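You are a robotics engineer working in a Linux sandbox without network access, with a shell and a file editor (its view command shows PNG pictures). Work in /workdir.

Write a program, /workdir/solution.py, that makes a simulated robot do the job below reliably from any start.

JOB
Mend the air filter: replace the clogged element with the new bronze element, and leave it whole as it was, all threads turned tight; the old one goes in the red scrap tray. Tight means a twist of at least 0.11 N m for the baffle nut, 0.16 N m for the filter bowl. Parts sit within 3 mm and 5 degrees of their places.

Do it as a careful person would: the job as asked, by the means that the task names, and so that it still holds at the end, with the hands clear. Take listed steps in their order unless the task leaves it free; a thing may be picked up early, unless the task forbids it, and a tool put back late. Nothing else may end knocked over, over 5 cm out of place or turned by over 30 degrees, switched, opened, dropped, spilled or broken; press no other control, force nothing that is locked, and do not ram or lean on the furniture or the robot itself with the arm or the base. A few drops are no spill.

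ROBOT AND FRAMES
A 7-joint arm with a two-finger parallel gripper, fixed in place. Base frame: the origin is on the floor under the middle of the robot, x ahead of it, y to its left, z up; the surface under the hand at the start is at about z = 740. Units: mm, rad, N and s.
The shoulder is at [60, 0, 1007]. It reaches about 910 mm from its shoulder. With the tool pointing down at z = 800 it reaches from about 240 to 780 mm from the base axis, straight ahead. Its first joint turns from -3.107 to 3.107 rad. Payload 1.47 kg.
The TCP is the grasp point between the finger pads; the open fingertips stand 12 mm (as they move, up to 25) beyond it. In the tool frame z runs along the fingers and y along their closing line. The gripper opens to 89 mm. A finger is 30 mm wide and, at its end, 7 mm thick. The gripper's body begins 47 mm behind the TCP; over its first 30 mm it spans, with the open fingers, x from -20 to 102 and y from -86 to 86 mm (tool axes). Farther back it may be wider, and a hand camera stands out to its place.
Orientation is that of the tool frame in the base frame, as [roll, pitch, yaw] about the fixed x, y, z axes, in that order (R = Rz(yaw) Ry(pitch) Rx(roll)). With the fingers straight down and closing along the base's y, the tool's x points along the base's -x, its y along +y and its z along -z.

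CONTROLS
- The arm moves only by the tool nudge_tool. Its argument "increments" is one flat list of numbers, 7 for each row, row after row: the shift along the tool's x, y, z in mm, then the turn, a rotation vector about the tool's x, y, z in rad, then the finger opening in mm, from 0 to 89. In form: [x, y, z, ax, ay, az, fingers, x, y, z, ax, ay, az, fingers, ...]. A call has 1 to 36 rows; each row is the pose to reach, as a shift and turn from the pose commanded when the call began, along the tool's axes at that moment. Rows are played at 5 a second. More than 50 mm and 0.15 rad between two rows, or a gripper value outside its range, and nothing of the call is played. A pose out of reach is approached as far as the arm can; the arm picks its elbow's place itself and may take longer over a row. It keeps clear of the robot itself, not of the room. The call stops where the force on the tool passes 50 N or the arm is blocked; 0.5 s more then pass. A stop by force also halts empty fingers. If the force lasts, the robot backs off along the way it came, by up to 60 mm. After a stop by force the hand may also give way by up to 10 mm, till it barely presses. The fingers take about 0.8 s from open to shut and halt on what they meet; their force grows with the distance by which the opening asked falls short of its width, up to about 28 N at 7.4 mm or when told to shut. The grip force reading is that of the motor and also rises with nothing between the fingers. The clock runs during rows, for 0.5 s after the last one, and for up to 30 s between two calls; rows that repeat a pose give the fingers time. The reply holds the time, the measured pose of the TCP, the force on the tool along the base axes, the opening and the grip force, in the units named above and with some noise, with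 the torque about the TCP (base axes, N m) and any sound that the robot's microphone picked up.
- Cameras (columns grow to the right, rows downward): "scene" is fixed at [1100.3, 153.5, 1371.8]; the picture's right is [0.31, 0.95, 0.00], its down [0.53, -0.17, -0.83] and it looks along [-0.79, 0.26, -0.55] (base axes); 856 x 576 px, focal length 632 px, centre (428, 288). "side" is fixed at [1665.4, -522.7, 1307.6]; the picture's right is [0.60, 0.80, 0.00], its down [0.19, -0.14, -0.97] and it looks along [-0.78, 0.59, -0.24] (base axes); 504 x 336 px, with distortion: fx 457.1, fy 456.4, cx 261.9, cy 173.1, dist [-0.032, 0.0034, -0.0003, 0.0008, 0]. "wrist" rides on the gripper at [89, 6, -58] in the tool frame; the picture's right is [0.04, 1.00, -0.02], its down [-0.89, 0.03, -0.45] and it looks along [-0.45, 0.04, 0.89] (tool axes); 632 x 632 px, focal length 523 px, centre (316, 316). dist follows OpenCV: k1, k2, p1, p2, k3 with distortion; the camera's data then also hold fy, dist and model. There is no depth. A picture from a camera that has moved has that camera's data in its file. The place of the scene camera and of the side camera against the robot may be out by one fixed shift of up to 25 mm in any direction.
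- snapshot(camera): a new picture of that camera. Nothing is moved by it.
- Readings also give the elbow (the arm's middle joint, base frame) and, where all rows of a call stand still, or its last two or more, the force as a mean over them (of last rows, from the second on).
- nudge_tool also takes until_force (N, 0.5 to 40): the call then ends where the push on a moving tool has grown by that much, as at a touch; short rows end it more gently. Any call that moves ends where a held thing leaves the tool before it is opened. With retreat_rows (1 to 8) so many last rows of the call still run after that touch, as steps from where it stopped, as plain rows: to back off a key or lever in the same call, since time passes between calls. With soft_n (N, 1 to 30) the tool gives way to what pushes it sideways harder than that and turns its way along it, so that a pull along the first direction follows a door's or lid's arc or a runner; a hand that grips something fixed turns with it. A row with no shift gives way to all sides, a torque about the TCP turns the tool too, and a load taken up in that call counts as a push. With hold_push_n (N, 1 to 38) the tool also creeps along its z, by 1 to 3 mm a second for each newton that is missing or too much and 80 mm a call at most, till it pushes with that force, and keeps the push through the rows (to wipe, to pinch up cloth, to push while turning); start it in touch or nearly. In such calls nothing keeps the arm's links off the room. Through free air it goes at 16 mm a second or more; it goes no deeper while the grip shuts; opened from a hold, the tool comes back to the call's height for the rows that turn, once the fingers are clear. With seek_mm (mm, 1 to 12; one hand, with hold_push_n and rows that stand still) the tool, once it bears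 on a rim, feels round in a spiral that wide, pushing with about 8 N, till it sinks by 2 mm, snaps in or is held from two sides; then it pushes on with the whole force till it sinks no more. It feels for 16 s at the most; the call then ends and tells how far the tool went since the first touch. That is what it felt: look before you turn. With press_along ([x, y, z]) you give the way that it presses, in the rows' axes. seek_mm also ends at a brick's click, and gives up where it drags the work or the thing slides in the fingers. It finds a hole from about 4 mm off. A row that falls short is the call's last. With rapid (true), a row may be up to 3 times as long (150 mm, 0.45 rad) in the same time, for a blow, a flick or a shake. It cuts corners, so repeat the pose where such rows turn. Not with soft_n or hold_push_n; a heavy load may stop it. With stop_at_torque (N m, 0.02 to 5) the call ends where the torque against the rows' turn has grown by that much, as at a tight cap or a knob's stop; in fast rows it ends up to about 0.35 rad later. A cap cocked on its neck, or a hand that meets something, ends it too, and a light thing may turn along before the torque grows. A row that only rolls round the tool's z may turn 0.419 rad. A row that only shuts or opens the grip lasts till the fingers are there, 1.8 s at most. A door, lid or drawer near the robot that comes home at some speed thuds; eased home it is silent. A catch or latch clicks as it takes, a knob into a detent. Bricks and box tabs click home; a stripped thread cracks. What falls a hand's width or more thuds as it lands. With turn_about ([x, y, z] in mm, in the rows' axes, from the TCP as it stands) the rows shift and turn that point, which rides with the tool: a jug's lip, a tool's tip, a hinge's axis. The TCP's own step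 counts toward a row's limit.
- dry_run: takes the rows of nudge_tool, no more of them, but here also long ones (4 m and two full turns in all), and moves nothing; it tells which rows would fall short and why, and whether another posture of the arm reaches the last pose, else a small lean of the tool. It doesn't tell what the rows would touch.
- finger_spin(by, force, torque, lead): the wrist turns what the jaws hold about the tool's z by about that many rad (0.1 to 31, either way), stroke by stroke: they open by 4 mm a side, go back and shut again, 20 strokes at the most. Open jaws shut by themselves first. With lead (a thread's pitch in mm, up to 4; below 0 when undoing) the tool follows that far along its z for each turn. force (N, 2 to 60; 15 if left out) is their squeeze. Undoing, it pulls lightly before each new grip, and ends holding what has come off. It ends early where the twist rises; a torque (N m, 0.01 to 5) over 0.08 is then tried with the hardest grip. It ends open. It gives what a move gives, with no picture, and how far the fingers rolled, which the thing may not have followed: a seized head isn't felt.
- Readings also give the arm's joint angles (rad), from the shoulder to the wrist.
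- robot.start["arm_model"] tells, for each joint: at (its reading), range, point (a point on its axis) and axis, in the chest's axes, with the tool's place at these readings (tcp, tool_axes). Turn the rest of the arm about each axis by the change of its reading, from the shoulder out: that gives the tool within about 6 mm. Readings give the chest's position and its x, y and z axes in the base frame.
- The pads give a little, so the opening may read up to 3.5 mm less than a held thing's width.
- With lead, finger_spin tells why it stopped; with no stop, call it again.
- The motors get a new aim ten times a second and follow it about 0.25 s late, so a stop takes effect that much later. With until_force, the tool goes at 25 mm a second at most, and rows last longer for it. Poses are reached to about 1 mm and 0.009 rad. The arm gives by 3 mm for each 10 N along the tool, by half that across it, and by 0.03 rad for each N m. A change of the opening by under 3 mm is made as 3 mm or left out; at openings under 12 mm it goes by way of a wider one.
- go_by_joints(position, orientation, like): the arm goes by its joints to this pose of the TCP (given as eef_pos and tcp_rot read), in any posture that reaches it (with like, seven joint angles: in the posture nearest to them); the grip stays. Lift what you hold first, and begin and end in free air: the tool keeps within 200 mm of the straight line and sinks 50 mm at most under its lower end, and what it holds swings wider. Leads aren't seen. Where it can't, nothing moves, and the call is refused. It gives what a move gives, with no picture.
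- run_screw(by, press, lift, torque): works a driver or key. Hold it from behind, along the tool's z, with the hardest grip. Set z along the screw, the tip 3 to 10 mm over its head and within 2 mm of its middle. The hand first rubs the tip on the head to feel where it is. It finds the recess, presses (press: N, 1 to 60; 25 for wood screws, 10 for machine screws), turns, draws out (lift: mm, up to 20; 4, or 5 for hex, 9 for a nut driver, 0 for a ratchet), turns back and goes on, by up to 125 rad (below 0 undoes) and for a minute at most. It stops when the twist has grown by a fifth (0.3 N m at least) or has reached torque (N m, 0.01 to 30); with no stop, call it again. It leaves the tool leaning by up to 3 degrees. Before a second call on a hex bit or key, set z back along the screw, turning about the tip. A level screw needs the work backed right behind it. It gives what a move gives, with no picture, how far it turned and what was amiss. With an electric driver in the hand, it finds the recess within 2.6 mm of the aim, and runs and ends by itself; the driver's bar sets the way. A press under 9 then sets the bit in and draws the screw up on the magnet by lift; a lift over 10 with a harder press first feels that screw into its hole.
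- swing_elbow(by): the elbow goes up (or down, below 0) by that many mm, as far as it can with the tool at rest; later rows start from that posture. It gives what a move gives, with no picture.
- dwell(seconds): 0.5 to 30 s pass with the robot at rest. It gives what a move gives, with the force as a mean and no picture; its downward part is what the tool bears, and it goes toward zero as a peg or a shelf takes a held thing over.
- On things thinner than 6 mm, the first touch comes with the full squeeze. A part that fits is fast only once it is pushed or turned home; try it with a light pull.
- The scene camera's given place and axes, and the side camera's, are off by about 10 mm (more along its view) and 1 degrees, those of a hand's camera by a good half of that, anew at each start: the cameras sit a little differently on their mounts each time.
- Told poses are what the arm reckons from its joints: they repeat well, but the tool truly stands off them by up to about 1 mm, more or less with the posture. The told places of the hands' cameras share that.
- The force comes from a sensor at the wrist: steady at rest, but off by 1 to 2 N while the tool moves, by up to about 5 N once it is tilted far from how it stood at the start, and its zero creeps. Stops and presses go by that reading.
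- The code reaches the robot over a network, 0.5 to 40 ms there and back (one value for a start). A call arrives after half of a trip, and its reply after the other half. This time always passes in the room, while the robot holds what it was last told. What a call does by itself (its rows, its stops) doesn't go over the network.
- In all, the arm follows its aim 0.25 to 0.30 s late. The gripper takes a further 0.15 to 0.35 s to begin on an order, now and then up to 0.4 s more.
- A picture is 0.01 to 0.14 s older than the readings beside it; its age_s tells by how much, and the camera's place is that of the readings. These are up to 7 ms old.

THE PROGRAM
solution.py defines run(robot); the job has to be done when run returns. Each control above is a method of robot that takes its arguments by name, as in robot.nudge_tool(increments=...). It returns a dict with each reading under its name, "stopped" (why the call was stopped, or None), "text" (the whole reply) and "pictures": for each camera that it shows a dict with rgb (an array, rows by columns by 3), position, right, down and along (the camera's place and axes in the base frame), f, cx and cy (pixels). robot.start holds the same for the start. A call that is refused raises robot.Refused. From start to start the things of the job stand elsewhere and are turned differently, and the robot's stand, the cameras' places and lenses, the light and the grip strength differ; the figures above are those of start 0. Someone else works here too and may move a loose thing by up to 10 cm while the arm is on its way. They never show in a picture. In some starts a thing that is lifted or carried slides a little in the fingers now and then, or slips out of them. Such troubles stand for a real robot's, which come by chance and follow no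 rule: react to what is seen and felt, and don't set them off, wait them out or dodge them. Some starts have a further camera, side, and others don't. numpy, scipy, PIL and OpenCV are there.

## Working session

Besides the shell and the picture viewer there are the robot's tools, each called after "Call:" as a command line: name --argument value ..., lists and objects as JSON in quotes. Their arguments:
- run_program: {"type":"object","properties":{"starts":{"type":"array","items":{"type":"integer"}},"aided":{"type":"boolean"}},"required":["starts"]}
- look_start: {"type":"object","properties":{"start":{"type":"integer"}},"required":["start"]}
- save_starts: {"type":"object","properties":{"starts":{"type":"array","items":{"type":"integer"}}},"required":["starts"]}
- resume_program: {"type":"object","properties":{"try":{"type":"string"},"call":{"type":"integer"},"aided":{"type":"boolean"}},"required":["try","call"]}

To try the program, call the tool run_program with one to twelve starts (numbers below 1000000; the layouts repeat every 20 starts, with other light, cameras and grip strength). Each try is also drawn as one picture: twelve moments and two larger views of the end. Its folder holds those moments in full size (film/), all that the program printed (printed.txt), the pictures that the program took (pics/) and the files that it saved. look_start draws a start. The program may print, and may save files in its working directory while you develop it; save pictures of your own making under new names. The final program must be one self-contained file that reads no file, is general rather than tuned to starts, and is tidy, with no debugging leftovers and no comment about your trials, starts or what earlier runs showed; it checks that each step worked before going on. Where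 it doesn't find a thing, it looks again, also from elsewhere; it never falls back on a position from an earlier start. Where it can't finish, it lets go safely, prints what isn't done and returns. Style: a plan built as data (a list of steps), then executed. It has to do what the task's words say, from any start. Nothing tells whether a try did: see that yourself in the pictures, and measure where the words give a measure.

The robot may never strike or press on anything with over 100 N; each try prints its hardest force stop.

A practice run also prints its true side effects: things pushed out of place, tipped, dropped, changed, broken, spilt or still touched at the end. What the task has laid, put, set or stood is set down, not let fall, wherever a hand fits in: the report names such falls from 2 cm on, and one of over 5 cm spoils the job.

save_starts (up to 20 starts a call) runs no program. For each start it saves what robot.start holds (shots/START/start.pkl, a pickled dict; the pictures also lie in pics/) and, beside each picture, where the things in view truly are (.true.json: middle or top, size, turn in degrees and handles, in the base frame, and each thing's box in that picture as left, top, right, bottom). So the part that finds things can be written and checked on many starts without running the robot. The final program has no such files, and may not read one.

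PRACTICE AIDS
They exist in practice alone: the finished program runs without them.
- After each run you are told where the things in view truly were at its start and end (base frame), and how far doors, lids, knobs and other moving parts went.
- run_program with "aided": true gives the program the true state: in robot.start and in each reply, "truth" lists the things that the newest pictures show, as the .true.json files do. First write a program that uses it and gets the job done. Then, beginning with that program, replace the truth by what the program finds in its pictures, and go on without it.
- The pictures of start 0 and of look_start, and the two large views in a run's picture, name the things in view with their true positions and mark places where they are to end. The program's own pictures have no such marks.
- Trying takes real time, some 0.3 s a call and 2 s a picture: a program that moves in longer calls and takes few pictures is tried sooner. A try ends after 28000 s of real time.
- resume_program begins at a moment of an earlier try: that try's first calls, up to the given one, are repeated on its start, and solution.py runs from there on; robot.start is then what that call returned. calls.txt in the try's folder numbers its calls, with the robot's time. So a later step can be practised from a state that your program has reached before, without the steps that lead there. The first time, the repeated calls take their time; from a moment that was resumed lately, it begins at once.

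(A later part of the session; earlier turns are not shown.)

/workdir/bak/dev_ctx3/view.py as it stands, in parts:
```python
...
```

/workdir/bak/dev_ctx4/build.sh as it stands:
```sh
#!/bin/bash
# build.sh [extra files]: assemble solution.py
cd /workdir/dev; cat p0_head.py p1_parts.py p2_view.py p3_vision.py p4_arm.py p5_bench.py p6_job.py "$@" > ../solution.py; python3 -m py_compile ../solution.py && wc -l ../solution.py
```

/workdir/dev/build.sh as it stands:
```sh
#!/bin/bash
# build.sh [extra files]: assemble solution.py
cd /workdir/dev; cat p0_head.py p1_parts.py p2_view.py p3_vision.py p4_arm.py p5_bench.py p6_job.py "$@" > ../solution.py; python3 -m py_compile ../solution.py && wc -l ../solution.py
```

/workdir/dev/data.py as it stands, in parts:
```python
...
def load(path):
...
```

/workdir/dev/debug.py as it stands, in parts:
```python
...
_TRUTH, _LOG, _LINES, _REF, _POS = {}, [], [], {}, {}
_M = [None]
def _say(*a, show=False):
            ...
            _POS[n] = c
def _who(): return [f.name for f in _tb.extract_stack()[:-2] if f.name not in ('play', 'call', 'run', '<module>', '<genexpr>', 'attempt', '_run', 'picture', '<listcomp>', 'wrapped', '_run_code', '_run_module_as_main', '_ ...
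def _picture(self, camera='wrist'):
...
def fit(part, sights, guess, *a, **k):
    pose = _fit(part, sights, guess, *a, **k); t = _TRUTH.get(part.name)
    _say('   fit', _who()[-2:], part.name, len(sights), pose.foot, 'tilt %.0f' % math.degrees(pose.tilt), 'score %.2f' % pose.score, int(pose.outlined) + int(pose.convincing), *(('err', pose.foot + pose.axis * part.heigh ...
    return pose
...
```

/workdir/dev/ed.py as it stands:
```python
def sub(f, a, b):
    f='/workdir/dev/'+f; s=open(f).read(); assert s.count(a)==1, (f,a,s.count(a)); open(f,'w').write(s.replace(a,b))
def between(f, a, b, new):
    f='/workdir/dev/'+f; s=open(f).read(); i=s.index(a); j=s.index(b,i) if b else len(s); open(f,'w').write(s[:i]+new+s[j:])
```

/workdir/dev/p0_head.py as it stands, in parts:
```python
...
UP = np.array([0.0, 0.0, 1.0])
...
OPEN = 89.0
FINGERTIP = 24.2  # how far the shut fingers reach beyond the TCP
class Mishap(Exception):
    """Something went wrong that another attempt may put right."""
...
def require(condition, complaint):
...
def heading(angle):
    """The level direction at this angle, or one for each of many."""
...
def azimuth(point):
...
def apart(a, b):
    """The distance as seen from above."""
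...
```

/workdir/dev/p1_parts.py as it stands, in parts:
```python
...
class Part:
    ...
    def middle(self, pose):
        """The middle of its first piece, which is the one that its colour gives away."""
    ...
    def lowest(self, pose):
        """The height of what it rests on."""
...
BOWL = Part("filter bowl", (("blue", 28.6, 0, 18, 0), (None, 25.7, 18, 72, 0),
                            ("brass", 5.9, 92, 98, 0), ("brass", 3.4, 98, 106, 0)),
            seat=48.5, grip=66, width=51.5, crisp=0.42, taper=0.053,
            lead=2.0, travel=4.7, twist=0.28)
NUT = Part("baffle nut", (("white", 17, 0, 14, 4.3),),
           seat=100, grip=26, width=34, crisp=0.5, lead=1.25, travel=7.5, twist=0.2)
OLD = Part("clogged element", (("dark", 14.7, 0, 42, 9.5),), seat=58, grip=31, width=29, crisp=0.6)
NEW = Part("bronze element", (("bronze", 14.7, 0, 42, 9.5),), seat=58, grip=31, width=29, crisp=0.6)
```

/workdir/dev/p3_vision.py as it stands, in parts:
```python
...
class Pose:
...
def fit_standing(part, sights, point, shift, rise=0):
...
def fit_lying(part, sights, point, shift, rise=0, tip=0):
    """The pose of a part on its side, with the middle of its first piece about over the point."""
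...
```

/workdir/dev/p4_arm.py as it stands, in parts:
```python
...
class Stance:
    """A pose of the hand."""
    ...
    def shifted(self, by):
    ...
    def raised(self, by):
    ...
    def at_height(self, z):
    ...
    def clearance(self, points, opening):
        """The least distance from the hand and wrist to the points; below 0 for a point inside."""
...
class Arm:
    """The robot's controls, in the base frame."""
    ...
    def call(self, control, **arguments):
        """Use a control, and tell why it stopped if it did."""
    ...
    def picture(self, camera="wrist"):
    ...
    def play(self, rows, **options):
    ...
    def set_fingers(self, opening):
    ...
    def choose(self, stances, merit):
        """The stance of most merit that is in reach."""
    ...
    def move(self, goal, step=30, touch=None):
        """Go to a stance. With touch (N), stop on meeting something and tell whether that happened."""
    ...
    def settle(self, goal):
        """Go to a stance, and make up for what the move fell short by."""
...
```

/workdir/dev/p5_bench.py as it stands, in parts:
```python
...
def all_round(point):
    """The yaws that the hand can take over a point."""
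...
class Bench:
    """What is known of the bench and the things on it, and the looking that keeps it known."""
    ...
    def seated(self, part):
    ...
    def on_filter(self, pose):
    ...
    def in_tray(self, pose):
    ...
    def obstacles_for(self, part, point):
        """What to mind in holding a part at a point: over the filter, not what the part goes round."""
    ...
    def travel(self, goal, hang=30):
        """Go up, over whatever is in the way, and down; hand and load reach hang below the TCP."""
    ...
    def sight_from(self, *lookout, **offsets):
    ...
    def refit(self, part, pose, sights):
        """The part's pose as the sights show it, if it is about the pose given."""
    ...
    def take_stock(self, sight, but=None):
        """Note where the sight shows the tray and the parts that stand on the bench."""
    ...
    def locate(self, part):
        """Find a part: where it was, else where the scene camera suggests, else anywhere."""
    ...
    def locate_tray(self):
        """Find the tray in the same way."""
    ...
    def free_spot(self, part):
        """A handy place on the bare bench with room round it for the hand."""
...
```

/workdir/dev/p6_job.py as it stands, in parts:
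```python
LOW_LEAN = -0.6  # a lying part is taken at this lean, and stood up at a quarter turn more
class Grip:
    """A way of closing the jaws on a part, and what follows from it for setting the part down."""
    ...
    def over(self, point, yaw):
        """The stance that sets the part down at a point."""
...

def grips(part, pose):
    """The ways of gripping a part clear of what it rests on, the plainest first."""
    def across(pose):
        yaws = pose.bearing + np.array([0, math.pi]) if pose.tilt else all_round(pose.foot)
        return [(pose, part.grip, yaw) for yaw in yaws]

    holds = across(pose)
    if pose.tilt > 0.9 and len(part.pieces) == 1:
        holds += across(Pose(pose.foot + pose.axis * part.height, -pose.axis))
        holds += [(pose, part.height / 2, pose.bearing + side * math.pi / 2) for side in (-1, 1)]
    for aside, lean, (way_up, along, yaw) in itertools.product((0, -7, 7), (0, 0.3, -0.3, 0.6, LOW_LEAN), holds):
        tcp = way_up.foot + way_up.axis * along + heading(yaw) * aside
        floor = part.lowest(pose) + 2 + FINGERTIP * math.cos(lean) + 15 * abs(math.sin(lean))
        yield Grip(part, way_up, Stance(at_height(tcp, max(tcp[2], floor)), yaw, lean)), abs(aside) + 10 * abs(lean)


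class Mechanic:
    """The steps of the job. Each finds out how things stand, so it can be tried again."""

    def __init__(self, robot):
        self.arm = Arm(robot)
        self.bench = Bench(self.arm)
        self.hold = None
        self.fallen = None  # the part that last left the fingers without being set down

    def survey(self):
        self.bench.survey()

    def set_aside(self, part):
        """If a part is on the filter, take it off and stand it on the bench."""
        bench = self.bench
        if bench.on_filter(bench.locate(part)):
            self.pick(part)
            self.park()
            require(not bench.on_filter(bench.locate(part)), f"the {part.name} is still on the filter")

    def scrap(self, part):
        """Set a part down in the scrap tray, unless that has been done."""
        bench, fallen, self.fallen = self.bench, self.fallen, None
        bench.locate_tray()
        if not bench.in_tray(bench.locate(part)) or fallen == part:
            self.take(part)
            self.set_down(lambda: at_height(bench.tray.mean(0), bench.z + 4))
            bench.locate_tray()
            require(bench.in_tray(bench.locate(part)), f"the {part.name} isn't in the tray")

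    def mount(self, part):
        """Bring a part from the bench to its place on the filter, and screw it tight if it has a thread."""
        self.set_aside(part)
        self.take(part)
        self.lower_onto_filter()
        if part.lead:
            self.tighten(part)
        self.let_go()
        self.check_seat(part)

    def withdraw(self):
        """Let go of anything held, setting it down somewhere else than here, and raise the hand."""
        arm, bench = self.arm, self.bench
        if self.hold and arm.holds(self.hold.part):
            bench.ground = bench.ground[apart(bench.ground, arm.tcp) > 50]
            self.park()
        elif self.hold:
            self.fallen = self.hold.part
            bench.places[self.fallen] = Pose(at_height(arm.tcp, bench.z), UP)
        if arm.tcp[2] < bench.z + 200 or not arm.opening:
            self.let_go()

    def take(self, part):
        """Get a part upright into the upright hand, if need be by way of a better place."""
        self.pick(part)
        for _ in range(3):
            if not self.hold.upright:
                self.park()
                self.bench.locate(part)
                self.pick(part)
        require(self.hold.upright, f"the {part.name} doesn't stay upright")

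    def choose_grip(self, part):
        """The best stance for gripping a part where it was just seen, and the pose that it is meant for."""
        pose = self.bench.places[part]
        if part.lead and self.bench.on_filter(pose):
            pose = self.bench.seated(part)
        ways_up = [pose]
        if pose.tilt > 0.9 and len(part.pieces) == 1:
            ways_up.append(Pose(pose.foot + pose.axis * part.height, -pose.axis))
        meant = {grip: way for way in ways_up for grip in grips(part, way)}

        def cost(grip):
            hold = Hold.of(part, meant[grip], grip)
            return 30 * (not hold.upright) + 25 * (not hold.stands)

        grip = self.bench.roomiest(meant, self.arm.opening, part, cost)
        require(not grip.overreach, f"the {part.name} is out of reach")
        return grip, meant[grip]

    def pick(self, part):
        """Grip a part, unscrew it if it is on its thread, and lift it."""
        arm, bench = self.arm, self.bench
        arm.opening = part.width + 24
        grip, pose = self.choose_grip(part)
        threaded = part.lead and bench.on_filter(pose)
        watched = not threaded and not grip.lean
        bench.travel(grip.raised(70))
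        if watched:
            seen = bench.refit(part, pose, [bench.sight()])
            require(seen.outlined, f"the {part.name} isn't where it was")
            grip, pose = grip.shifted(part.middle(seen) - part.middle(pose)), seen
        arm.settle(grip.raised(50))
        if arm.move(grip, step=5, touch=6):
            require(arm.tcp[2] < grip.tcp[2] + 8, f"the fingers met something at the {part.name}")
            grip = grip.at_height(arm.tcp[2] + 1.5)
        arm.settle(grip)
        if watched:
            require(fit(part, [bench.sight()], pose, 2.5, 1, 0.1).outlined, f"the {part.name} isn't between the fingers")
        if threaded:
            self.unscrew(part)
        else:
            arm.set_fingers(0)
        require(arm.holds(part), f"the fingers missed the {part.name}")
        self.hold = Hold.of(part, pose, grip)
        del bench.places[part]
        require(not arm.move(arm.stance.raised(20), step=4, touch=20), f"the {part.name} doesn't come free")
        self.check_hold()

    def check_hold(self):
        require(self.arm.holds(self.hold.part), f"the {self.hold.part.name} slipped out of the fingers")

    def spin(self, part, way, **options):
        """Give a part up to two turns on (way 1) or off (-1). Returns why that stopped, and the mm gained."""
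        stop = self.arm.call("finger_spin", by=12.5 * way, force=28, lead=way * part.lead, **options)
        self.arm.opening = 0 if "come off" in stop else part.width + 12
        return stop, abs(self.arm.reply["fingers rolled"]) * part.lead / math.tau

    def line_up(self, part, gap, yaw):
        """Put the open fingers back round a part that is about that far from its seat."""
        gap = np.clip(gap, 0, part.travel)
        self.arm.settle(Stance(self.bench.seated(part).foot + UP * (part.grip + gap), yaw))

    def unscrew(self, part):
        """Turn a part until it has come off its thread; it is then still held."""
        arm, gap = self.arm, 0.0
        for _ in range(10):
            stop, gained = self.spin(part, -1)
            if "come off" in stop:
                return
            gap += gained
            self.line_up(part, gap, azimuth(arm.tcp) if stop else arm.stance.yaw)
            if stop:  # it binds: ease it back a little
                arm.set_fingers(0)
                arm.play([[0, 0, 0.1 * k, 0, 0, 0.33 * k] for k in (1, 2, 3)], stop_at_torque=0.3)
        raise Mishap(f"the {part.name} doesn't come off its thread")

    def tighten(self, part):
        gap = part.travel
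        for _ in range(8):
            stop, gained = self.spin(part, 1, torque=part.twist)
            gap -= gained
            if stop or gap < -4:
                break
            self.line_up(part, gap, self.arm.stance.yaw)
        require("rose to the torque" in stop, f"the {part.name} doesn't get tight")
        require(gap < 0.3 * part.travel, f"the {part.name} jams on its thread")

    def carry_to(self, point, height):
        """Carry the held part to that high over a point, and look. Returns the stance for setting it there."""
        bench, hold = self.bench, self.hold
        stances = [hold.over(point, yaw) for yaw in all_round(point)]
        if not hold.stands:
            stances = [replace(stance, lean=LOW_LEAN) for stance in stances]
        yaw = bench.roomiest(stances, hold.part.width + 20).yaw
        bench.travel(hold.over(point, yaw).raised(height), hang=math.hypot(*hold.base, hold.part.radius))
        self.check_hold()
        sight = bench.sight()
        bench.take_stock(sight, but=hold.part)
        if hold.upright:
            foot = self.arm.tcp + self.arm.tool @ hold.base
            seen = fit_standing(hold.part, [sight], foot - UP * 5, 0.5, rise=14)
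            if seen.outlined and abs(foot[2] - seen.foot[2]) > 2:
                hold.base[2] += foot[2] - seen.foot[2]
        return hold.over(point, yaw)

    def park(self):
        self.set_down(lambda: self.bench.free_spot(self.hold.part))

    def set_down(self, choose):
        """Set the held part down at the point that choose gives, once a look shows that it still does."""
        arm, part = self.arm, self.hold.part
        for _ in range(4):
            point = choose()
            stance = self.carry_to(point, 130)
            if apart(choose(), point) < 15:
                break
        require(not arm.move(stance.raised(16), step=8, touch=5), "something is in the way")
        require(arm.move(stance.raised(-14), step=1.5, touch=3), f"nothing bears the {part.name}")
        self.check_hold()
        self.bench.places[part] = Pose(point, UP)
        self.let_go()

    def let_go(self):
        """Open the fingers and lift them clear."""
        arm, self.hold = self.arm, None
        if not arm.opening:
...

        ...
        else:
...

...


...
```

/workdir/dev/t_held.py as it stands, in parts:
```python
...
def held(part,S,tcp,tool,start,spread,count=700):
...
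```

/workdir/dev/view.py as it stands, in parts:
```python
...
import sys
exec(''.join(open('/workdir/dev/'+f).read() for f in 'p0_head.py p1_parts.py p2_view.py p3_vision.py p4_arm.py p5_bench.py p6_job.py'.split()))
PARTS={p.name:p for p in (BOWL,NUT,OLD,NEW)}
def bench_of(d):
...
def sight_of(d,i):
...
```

```bash
cd /workdir/dev && python3 - <<'E'
from ed import *
f='p6_job.py'
between(f,"def grips(part, pose):","class Mechanic",'''def grips(part, pose):
    """The ways of gripping a part, with the fingertips clear of what it rests on."""
    def across(pose):
        yaws = pose.bearing + np.array([0, math.pi]) if pose.tilt else all_round(pose.foot)
        return [(pose, part.grip, yaw) for yaw in yaws]

    holds = across(pose)
    if pose.tilt > 0.9 and len(part.pieces) == 1:
        holds += across(Pose(pose.foot + pose.axis * part.height, -pose.axis))
        holds += [(pose, part.height / 2, pose.bearing + side * math.pi / 2) for side in (-1, 1)]
    for lean, aside in [*itertools.product((0, 0.3, -0.3), (0, 7, -7)), (0.6, 0), (LOW_LEAN, 0)]:
        for way_up, along, yaw in holds:
            tcp = way_up.foot + way_up.axis * along + heading(yaw) * aside
            floor = part.lowest(pose) + 2 + FINGERTIP * math.cos(lean) + 15 * abs(math.sin(lean))
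            yield Grip(part, way_up, Stance(at_height(tcp, max(tcp[2], floor)), yaw, lean))


''')
between(f,"class Mechanic",None,'''class Mechanic:
    """The steps of the job. Each finds out how things stand, so it can be tried again."""

    def __init__(self, robot):
        self.arm = Arm(robot)
        self.bench = Bench(self.arm)
        self.grip = None    # while a part is carried
        self.fallen = None  # the part that last left the fingers without being set down

    def survey(self):
        self.bench.survey()

    def set_aside(self, part):
        """If a part is on the filter, take it off and put it on the bench."""
        bench = self.bench
        if bench.over_filter(bench.locate(part)):
            self.pick(part)
            self.park()
            require(not bench.over_filter(bench.locate(part)), f"the {part.name} is still on the filter")

    def scrap(self, part):
        """Set a part down in the scrap tray, unless that has been done."""
        bench, fallen, self.fallen = self.bench, self.fallen, None
        bench.locate_tray()
        if not bench.in_tray(bench.locate(part)) or fallen == part:
            self.take(part)
            self.set_down(lambda: at_height(bench.tray.mean(0), bench.z + 4))
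            bench.locate_tray()
            require(bench.in_tray(bench.locate(part)), f"the {part.name} isn't in the tray")

    def mount(self, part):
        """Bring a part from the bench to its place on the filter; screw it tight if it has a thread."""
        self.set_aside(part)
        self.take(part)
        self.lower_onto_filter()
        if part.lead:
            self.tighten(part)
        self.let_go()
        self.check_seat(part)

    def withdraw(self):
        """Let go of anything held, setting it down somewhere else than here, and raise the hand."""
        arm, bench = self.arm, self.bench
        if self.grip and arm.holds(self.grip.width):
            bench.ground = bench.ground[apart(bench.ground, arm.tcp) > 50]
            self.park()
        elif self.grip:
            self.fallen = self.grip.part
            bench.places[self.fallen] = Pose(at_height(arm.tcp, bench.z), UP)
        if arm.tcp[2] < bench.z + 200 or not arm.opening:
            self.let_go()

    def unload(self):
        """Lower what is held until something bears it, and let go."""
        if self.grip:
            self.arm.move(self.arm.stance.at_height(self.bench.z + FINGERTIP), step=2, touch=4)
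        self.let_go()

    def take(self, part):
        """Get a part upright into the upright hand, if need be by way of a better place."""
        self.pick(part)
        for _ in range(3):
            if not self.grip.coaxial:
                self.park()
                self.bench.locate(part)
                self.pick(part)
        require(self.grip.coaxial, f"the {part.name} doesn't stay upright")

    def choose_grip(self, part, threaded):
        """The best way of gripping a part where it was just seen."""
        pose = self.bench.seated(part) if threaded else self.bench.places[part]
        obstacles = self.bench.obstacles_for(part, part.middle(pose))
        ways = {grip.stance: grip for grip in grips(part, pose) if grip.coaxial or not threaded}
        grip = ways[self.arm.choose(ways, lambda stance: ways[stance].merit(obstacles))]
        require(not grip.stance.overreach, f"the {part.name} is out of reach")
        require(grip.stance.clearance(obstacles, grip.opening) > -4, f"the {part.name} is hemmed in")
        return grip

    def pick(self, part):
        """Grip a part, unscrew it if it is on its thread, and lift it."""
        arm, bench = self.arm, self.bench
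        threaded = part.lead and bench.on_filter(bench.places[part])
        grip = self.choose_grip(part, threaded)
        pose, stance, arm.opening = grip.pose, grip.stance, grip.opening
        watched = not threaded and not stance.lean
        bench.travel(stance.raised(70))
        if watched:
            seen = bench.refit(part, pose, [bench.sight()])
            require(seen.plausible, f"the {part.name} isn't where it was")
            stance, pose = stance.shifted(part.middle(seen) - part.middle(pose)), seen
        arm.settle(stance.raised(50))
        if arm.move(stance, step=5, touch=6):
            require(arm.tcp[2] < stance.tcp[2] + 8, f"the fingers met something at the {part.name}")
            stance = stance.at_height(arm.tcp[2] + 1.5)
        arm.settle(stance)
        if watched and grip.coaxial:
            seen = fit(part, [bench.sight()], pose, 8)
            require(seen.plausible and apart(seen.foot, pose.foot) < 3, f"the {part.name} has moved")
        if threaded:
            self.unscrew(part)
        else:
            arm.set_fingers(0)
        require(arm.holds(grip.width), f"the fingers missed the {part.name}")
        self.grip = Grip(part, pose, stance)
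        del bench.places[part]
        require(not arm.move(arm.stance.raised(20), step=4, touch=20), f"the {part.name} doesn't come free")
        self.check_grip()

    def check_grip(self):
        require(self.arm.holds(self.grip.width), f"the {self.grip.part.name} slipped out of the fingers")

    def spin(self, part, way, **options):
        """Give a part up to two turns on (way 1) or off (-1). Returns why that stopped, and the mm gained."""
        stop = self.arm.call("finger_spin", by=12.5 * way, force=28, lead=way * part.lead, **options)
        self.arm.opening = 0 if "come off" in stop else part.width + 12
        return stop, abs(self.arm.reply["fingers rolled"]) * part.lead / math.tau

    def line_up(self, part, gap, roll):
        """Put the open fingers round a part that is about that far from its seat."""
        tcp = self.bench.seated(part).foot + UP * (part.grip + np.clip(gap, 0, part.travel))
        self.arm.settle(Stance(tcp, azimuth(tcp) + roll))

    def unscrew(self, part):
        """Turn a part until it has come off its thread; it is then still held."""
        arm, gap, stop = self.arm, 0.0, ""
        for _ in range(10):
            self.line_up(part, gap, -STROKE / 2)
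            if stop:  # it binds: ease it back a little
                arm.set_fingers(0)
                arm.play([[0, 0, 0.1 * k, 0, 0, 0.33 * k] for k in (1, 2, 3)], stop_at_torque=0.3)
            stop, gained = self.spin(part, -1)
            if "come off" in stop:
                return
            gap += gained
        raise Mishap(f"the {part.name} doesn't come off its thread")

    def tighten(self, part):
        """Turn a part down its thread until the twist is there."""
        gap = part.travel
        for _ in range(8):
            stop, gained = self.spin(part, 1, torque=part.twist)
            gap -= gained
            if stop or gap < -4:
                break
            self.line_up(part, gap, STROKE / 2)
        require("rose to the torque" in stop, f"the {part.name} doesn't get tight")
        require(gap < 0.3 * part.travel, f"the {part.name} jams on its thread")

    def carry_to(self, point, height):
        """Carry the held part to that high over a point, and look. Returns the stance for setting it there."""
        arm, bench, grip, part = self.arm, self.bench, self.grip, self.grip.part
        obstacles = bench.obstacles_for(part, point)

        def merit(stance):
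            if not grip.stands:  # what counts is how it can be taken up next
                stance = Stance(stance.tcp, stance.yaw + grip.pose.bearing - grip.stance.yaw, LOW_LEAN)
            return stance.merit(obstacles, grip.width + 20)

        yaw = arm.choose([grip.over(point, yaw) for yaw in all_round(point)], merit).yaw
        bench.travel(grip.over(point, yaw).raised(height), hang=math.hypot(*grip.base, part.radius))
        self.check_grip()
        sight = bench.sight()
        bench.take_stock(sight, but=part)
        if grip.coaxial:  # has it slid down in the fingers?
            foot = arm.tcp + arm.tool @ grip.base
            seen = fit_standing(part, [sight], foot - UP * 5, 0.5, rise=14)
            if seen.plausible and abs(foot[2] - seen.foot[2]) > 2:
                grip.base[2] += foot[2] - seen.foot[2]
        return grip.over(point, yaw)

    def park(self):
        self.set_down(lambda: self.bench.free_spot(self.grip.part))

    def set_down(self, choose):
        """Set the held part down at the point that choose gives, once a look shows that it still does."""
        arm, part = self.arm, self.grip.part
        for _ in range(4):
            point = choose()
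            stance = self.carry_to(point, 130)
            if apart(choose(), point) < 15:
                break
        require(not arm.move(stance.raised(16), step=8, touch=5), "something is in the way")
        require(arm.move(stance.raised(-14), step=1.5, touch=3), f"nothing bears the {part.name}")
        self.check_grip()
        self.bench.places[part] = Pose(point, UP)
        self.let_go()

    def let_go(self):
        """Open the fingers and lift them clear."""
        arm, self.grip = self.arm, None
        if not arm.opening:
            arm.set_fingers(min(arm.reply["grip_width"] + 20, OPEN))
        arm.move(arm.stance.raised(70), step=15)
        arm.opening = OPEN

    def lower_onto_filter(self):
        """Lower the held part over the stud until it rests on its seat or on the start of its thread."""
        arm, part = self.arm, self.grip.part
        rest = self.bench.seated(part).foot + UP * part.travel
        stance = self.carry_to(rest, 132 - part.seat - part.travel)
        if not arm.move(stance.raised(12), step=5, touch=4):
            arm.settle(stance.raised(12))
            arm.move(stance.raised(-10), step=1, touch=3)
        self.check_grip()
        if arm.tcp[2] > stance.tcp[2] + 1.5:
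            arm.play(np.zeros((10, 6)), hold_push_n=6, seek_mm=5)
        else:
            arm.play(np.zeros((5, 6)), hold_push_n=6)
        self.check_grip()
        require(np.all(abs(arm.tcp - stance.tcp) < 3), f"the {part.name} doesn't go on")
        self.bench.places[part], self.grip = Pose(rest, UP), None

    def check_seat(self, part):
        """See from two sides that a part sits where it belongs."""
        bench, seat = self.bench, self.bench.seated(part).foot
        sights = [bench.sight_from(seat, roll, part.seat + part.height + 80) for roll in (-1.2, 1.2)]
        pose = fit_standing(part, sights, seat + UP * part.travel / 2, 8, rise=part.travel / 2 + 3)
        require(pose.convincing, f"the {part.name} isn't on the filter")
        bench.places[part] = pose
        error = pose.foot - seat
        require(apart(error, 0) < 2 and abs(error[2]) < 3, f"the {part.name} is off by {error.round(1)} mm")


@dataclass(frozen=True)
class Step:
    goal: str
    action: Callable
    parts: tuple = ()


PLAN = [
    Step("find the filter and map the bench", Mechanic.survey),
    Step("unscrew the filter bowl and stand it aside", Mechanic.set_aside, (BOWL,)),
    Step("unscrew the baffle nut and lay it aside", Mechanic.set_aside, (NUT,)),
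    Step("put the clogged element in the scrap tray", Mechanic.scrap, (OLD,)),
    Step("seat the bronze element", Mechanic.mount, (NEW,)),
    Step("screw the baffle nut on tight", Mechanic.mount, (NUT,)),
    Step("screw the filter bowl on tight", Mechanic.mount, (BOWL,)),
    Step("see that the clogged element is still in the tray", Mechanic.scrap, (OLD,)),
    Step("take the hand clear", Mechanic.withdraw),
]
RECOVERY = 3 * [Step("free the hand", Mechanic.withdraw)] + [Step("unload the hand", Mechanic.unload)]
ATTEMPTS = 6


def attempt(mechanic, step):
    try:
        step.action(mechanic, *step.parts)
        return True
    except (Mishap, mechanic.arm.robot.Refused) as trouble:
        print(f"Trying to {step.goal}: {trouble}.")
        return False


def accomplish(mechanic, step):
    """Try a step until it works, freeing the hand safely after each failure."""
    for _ in range(ATTEMPTS):
        if attempt(mechanic, step):
            return True
        if not any(attempt(mechanic, remedy) for remedy in RECOVERY):
            break
    return False


def run(robot):
    mechanic = Mechanic(robot)
    for number, step in enumerate(PLAN):
        if not accomplish(mechanic, step):
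            print("Not done:", "; ".join(rest.goal for rest in PLAN[number:]))
            return
    print("The filter is mended.")
''')
s=open('debug.py').read().replace('m.hold','m.grip').replace('pose.outlined','pose.plausible'); open('debug.py','w').write(s)
E
cat > drops.py <<'E'
# fault injection: the part is let fall once in each step, while the hand moves
_RNG = [None]; _DROP = [None]; _DONE = set()
_attempt = attempt
def attempt(mechanic, step):
    if _RNG[0] is None: _RNG[0] = np.random.default_rng(int(np.asarray(mechanic.arm.robot.start['pictures']['wrist']['rgb']).sum()))
    _DROP[0] = None
    if step.parts and step.goal not in _DONE and not step.goal.startswith('see'):
        _DONE.add(step.goal); _DROP[0] = _RNG[0].uniform(30, 330)
    _say('STEP', step.goal)
    return _attempt(mechanic, step)
_play = Arm.play
def _dplay(self, rows, **options):
    m = _M[0]
    if _DROP[0] is not None and m.grip and 'hold_push_n' not in options:
        rows = np.array(rows, float); run = np.cumsum(np.linalg.norm(np.diff(np.r_[np.zeros((1, 6)), rows][:, :3], axis=0), axis=1))
        if run[-1] < _DROP[0]: _DROP[0] -= run[-1]
        else:
            rng, part = _RNG[0], m.grip.part
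            k = int(np.argmax(run >= _DROP[0])); _DROP[0] = None
            rows = rows[:k + 2].copy(); kick = rng.normal(size=2) * 0.03
            n = len(rows); rows[:, 3:5] += np.minimum(np.arange(1, n + 1), 4)[:, None] * np.clip(kick, -0.04, 0.04)
            inc = [float(v) for i, r in enumerate(rows) for v in (*r, m.grip.width + 14 if i >= k - 2 else 0)]
            self.call('nudge_tool', increments=inc, **options)
            self.set_fingers(0); self.call('dwell', seconds=1); self.picture('scene'); self.picture()
            t = _TRUTH[part.name]
            _say('DROP', part.name[:7], (self.tcp - m.bench.filter).round().astype(int), '->', (np.array(t['centre']) - m.bench.filter).round().astype(int), t['tilt'], 't', int(self.reply['time']), show=True)
            m.grip.stands = False
            raise Mishap('drop')
    return _play(self, rows, **options)
Arm.play = _dplay
_print = print
def print(*a):
    if ': drop.' not in str(a[0]): _print(*[str(x).replace('Trying to ', '') for x in a])
E
sed -i "s/'play', 'call'/'play', '_dplay', 'accomplish', 'call'/" debug.py
cat > t_free.py <<'E'
from view import *
import time
# close looks and free fits on logged pictures
for run in ['024_start0','024_start3','024_start8','024_start18']:
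    d=load(f'/workdir/runs/{run}/log.pkl'); b=bench_of(d)
    for i,e in enumerate(d['log']):
        if not e['tag'].endswith('pick'): continue
        n=min(PARTS,key=lambda n: apart(e['known'][n]['centre'],e['p'])+(50 if abs(e['w']-PARTS[n].width-24)>3 else 0)); P=PARTS[n]; t=e['known'][n]
        if t['tilt']>3: 
            p=fit_lying(P,[sight_of(d,i)],at_height(t['centre'],b.z),45); print(run,i,n,'lying',t['tilt'],(p.foot+p.axis*P.height/2-t['centre']).round(1),round(p.score,2),p.convincing); continue
        foot=at_height(t['centre'],t['foot_top_z'][0]); S=sight_of(d,i)
        p=fit(P,[S],Pose(foot,UP),8); q=fit(P,[S],Pose(foot+e['R'][:,0]*25,UP),8)
        print(run,i,n,'h',round(e['p'][2]-foot[2]),(p.foot-foot).round(1),round(p.score,2),p.convincing,'| off',apart(q.foot,foot+e['R'][:,0]*25).round(1),round(q.score,2))
E
python3 t_free.py; cd .. && dev/build.sh debug.py
```

```text
024_start0 23 clogged element h 101 [0.1 0.5 0. ] 1.17 True | off 9.3 0.61
024_start0 24 clogged element h 31 [-0.6 -0.2  0. ] 0.87 True | off 10.8 0.59
024_start0 27 clogged element h 100 [-0.3  0.2  0. ] 1.17 True | off 8.8 0.61
024_start0 28 clogged element h 31 [0.2 0.7 0. ] 0.92 True | off 10.4 0.59
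024_start0 33 bronze element h 100 [ 0.2 -0.2  0. ] 1.13 True | off 14.7 0.42
024_start0 34 bronze element h 31 [-0.1  0.2  0. ] 0.94 True | off 10.7 0.45
024_start0 38 bronze element h 101 [-0.2 -0.2  0. ] 1.14 True | off 13.9 0.63
024_start0 39 bronze element h 31 [-0.1  0.3  0. ] 0.9 True | off 10.8 0.62
024_start0 42 bronze element h 100 [0.2 0.2 0. ] 1.18 True | off 16.5 0.48
024_start0 43 bronze element h 31 [ 0.3 -0.8  0. ] 0.41 False | off 15.9 0.25
024_start0 47 bronze element h 101 [ 0.5 -1.1  0. ] 1.12 True | off 12.3 0.41
024_start0 48 bronze element h 31 [ 0.7 -1.   0. ] 0.95 True | off 8.3 0.4
024_start0 53 baffle nut h 97 [-0.4  0.4  0. ] 0.95 True | off 6.7 0.34
024_start0 54 baffle nut h 26 [0.2 0.7 0. ] 0.68 True | off 24.2 0.68
024_start0 58 baffle nut h 96 [ 0.7 -0.4  0. ] 0.97 True | off 3.1 0.36
024_start0 59 baffle nut h 26 [1.4 0.9 0. ] 0.78 True | off 12.8 0.28
024_start0 64 filter bowl lying 93 [-0.6 -1.1 -1.2] 0.82 True
024_start0 66 filter bowl lying 93 [-0.4 -0.8 -1.2] 0.83 True
024_start0 68 filter bowl lying 93 [-0.5 -0.9 -1.2] 0.82 True
024_start0 70 filter bowl lying 93 [-0.2 -0.8 -1.2] 0.82 True
024_start0 72 filter bowl lying 93 [-0.5 -0.9 -1.2] 0.83 True
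024_start0 73 filter bowl lying 93 [ 1.  -1.1 -1.2] 0.68 False
024_start3 22 clogged element h 101 [ 0.4 -0.5  0. ] 1.21 True | off 9.7 0.58
024_start3 23 clogged element h 31 [ 0.3 -0.4  0. ] 1.01 True | off 8.1 0.54
024_start8 25 clogged element h 102 [-0.1 -0.1  0. ] 1.19 True | off 7.3 0.57
024_start8 26 clogged element h 32 [-0.6 -0.2  0. ] 0.98 True | off 6.9 0.51
1286 ../solution.py
```

```bash
cd /workdir; python3 dev/view.py 024_start0 bronze 39 43 48 54
```

```text
(no output)
```

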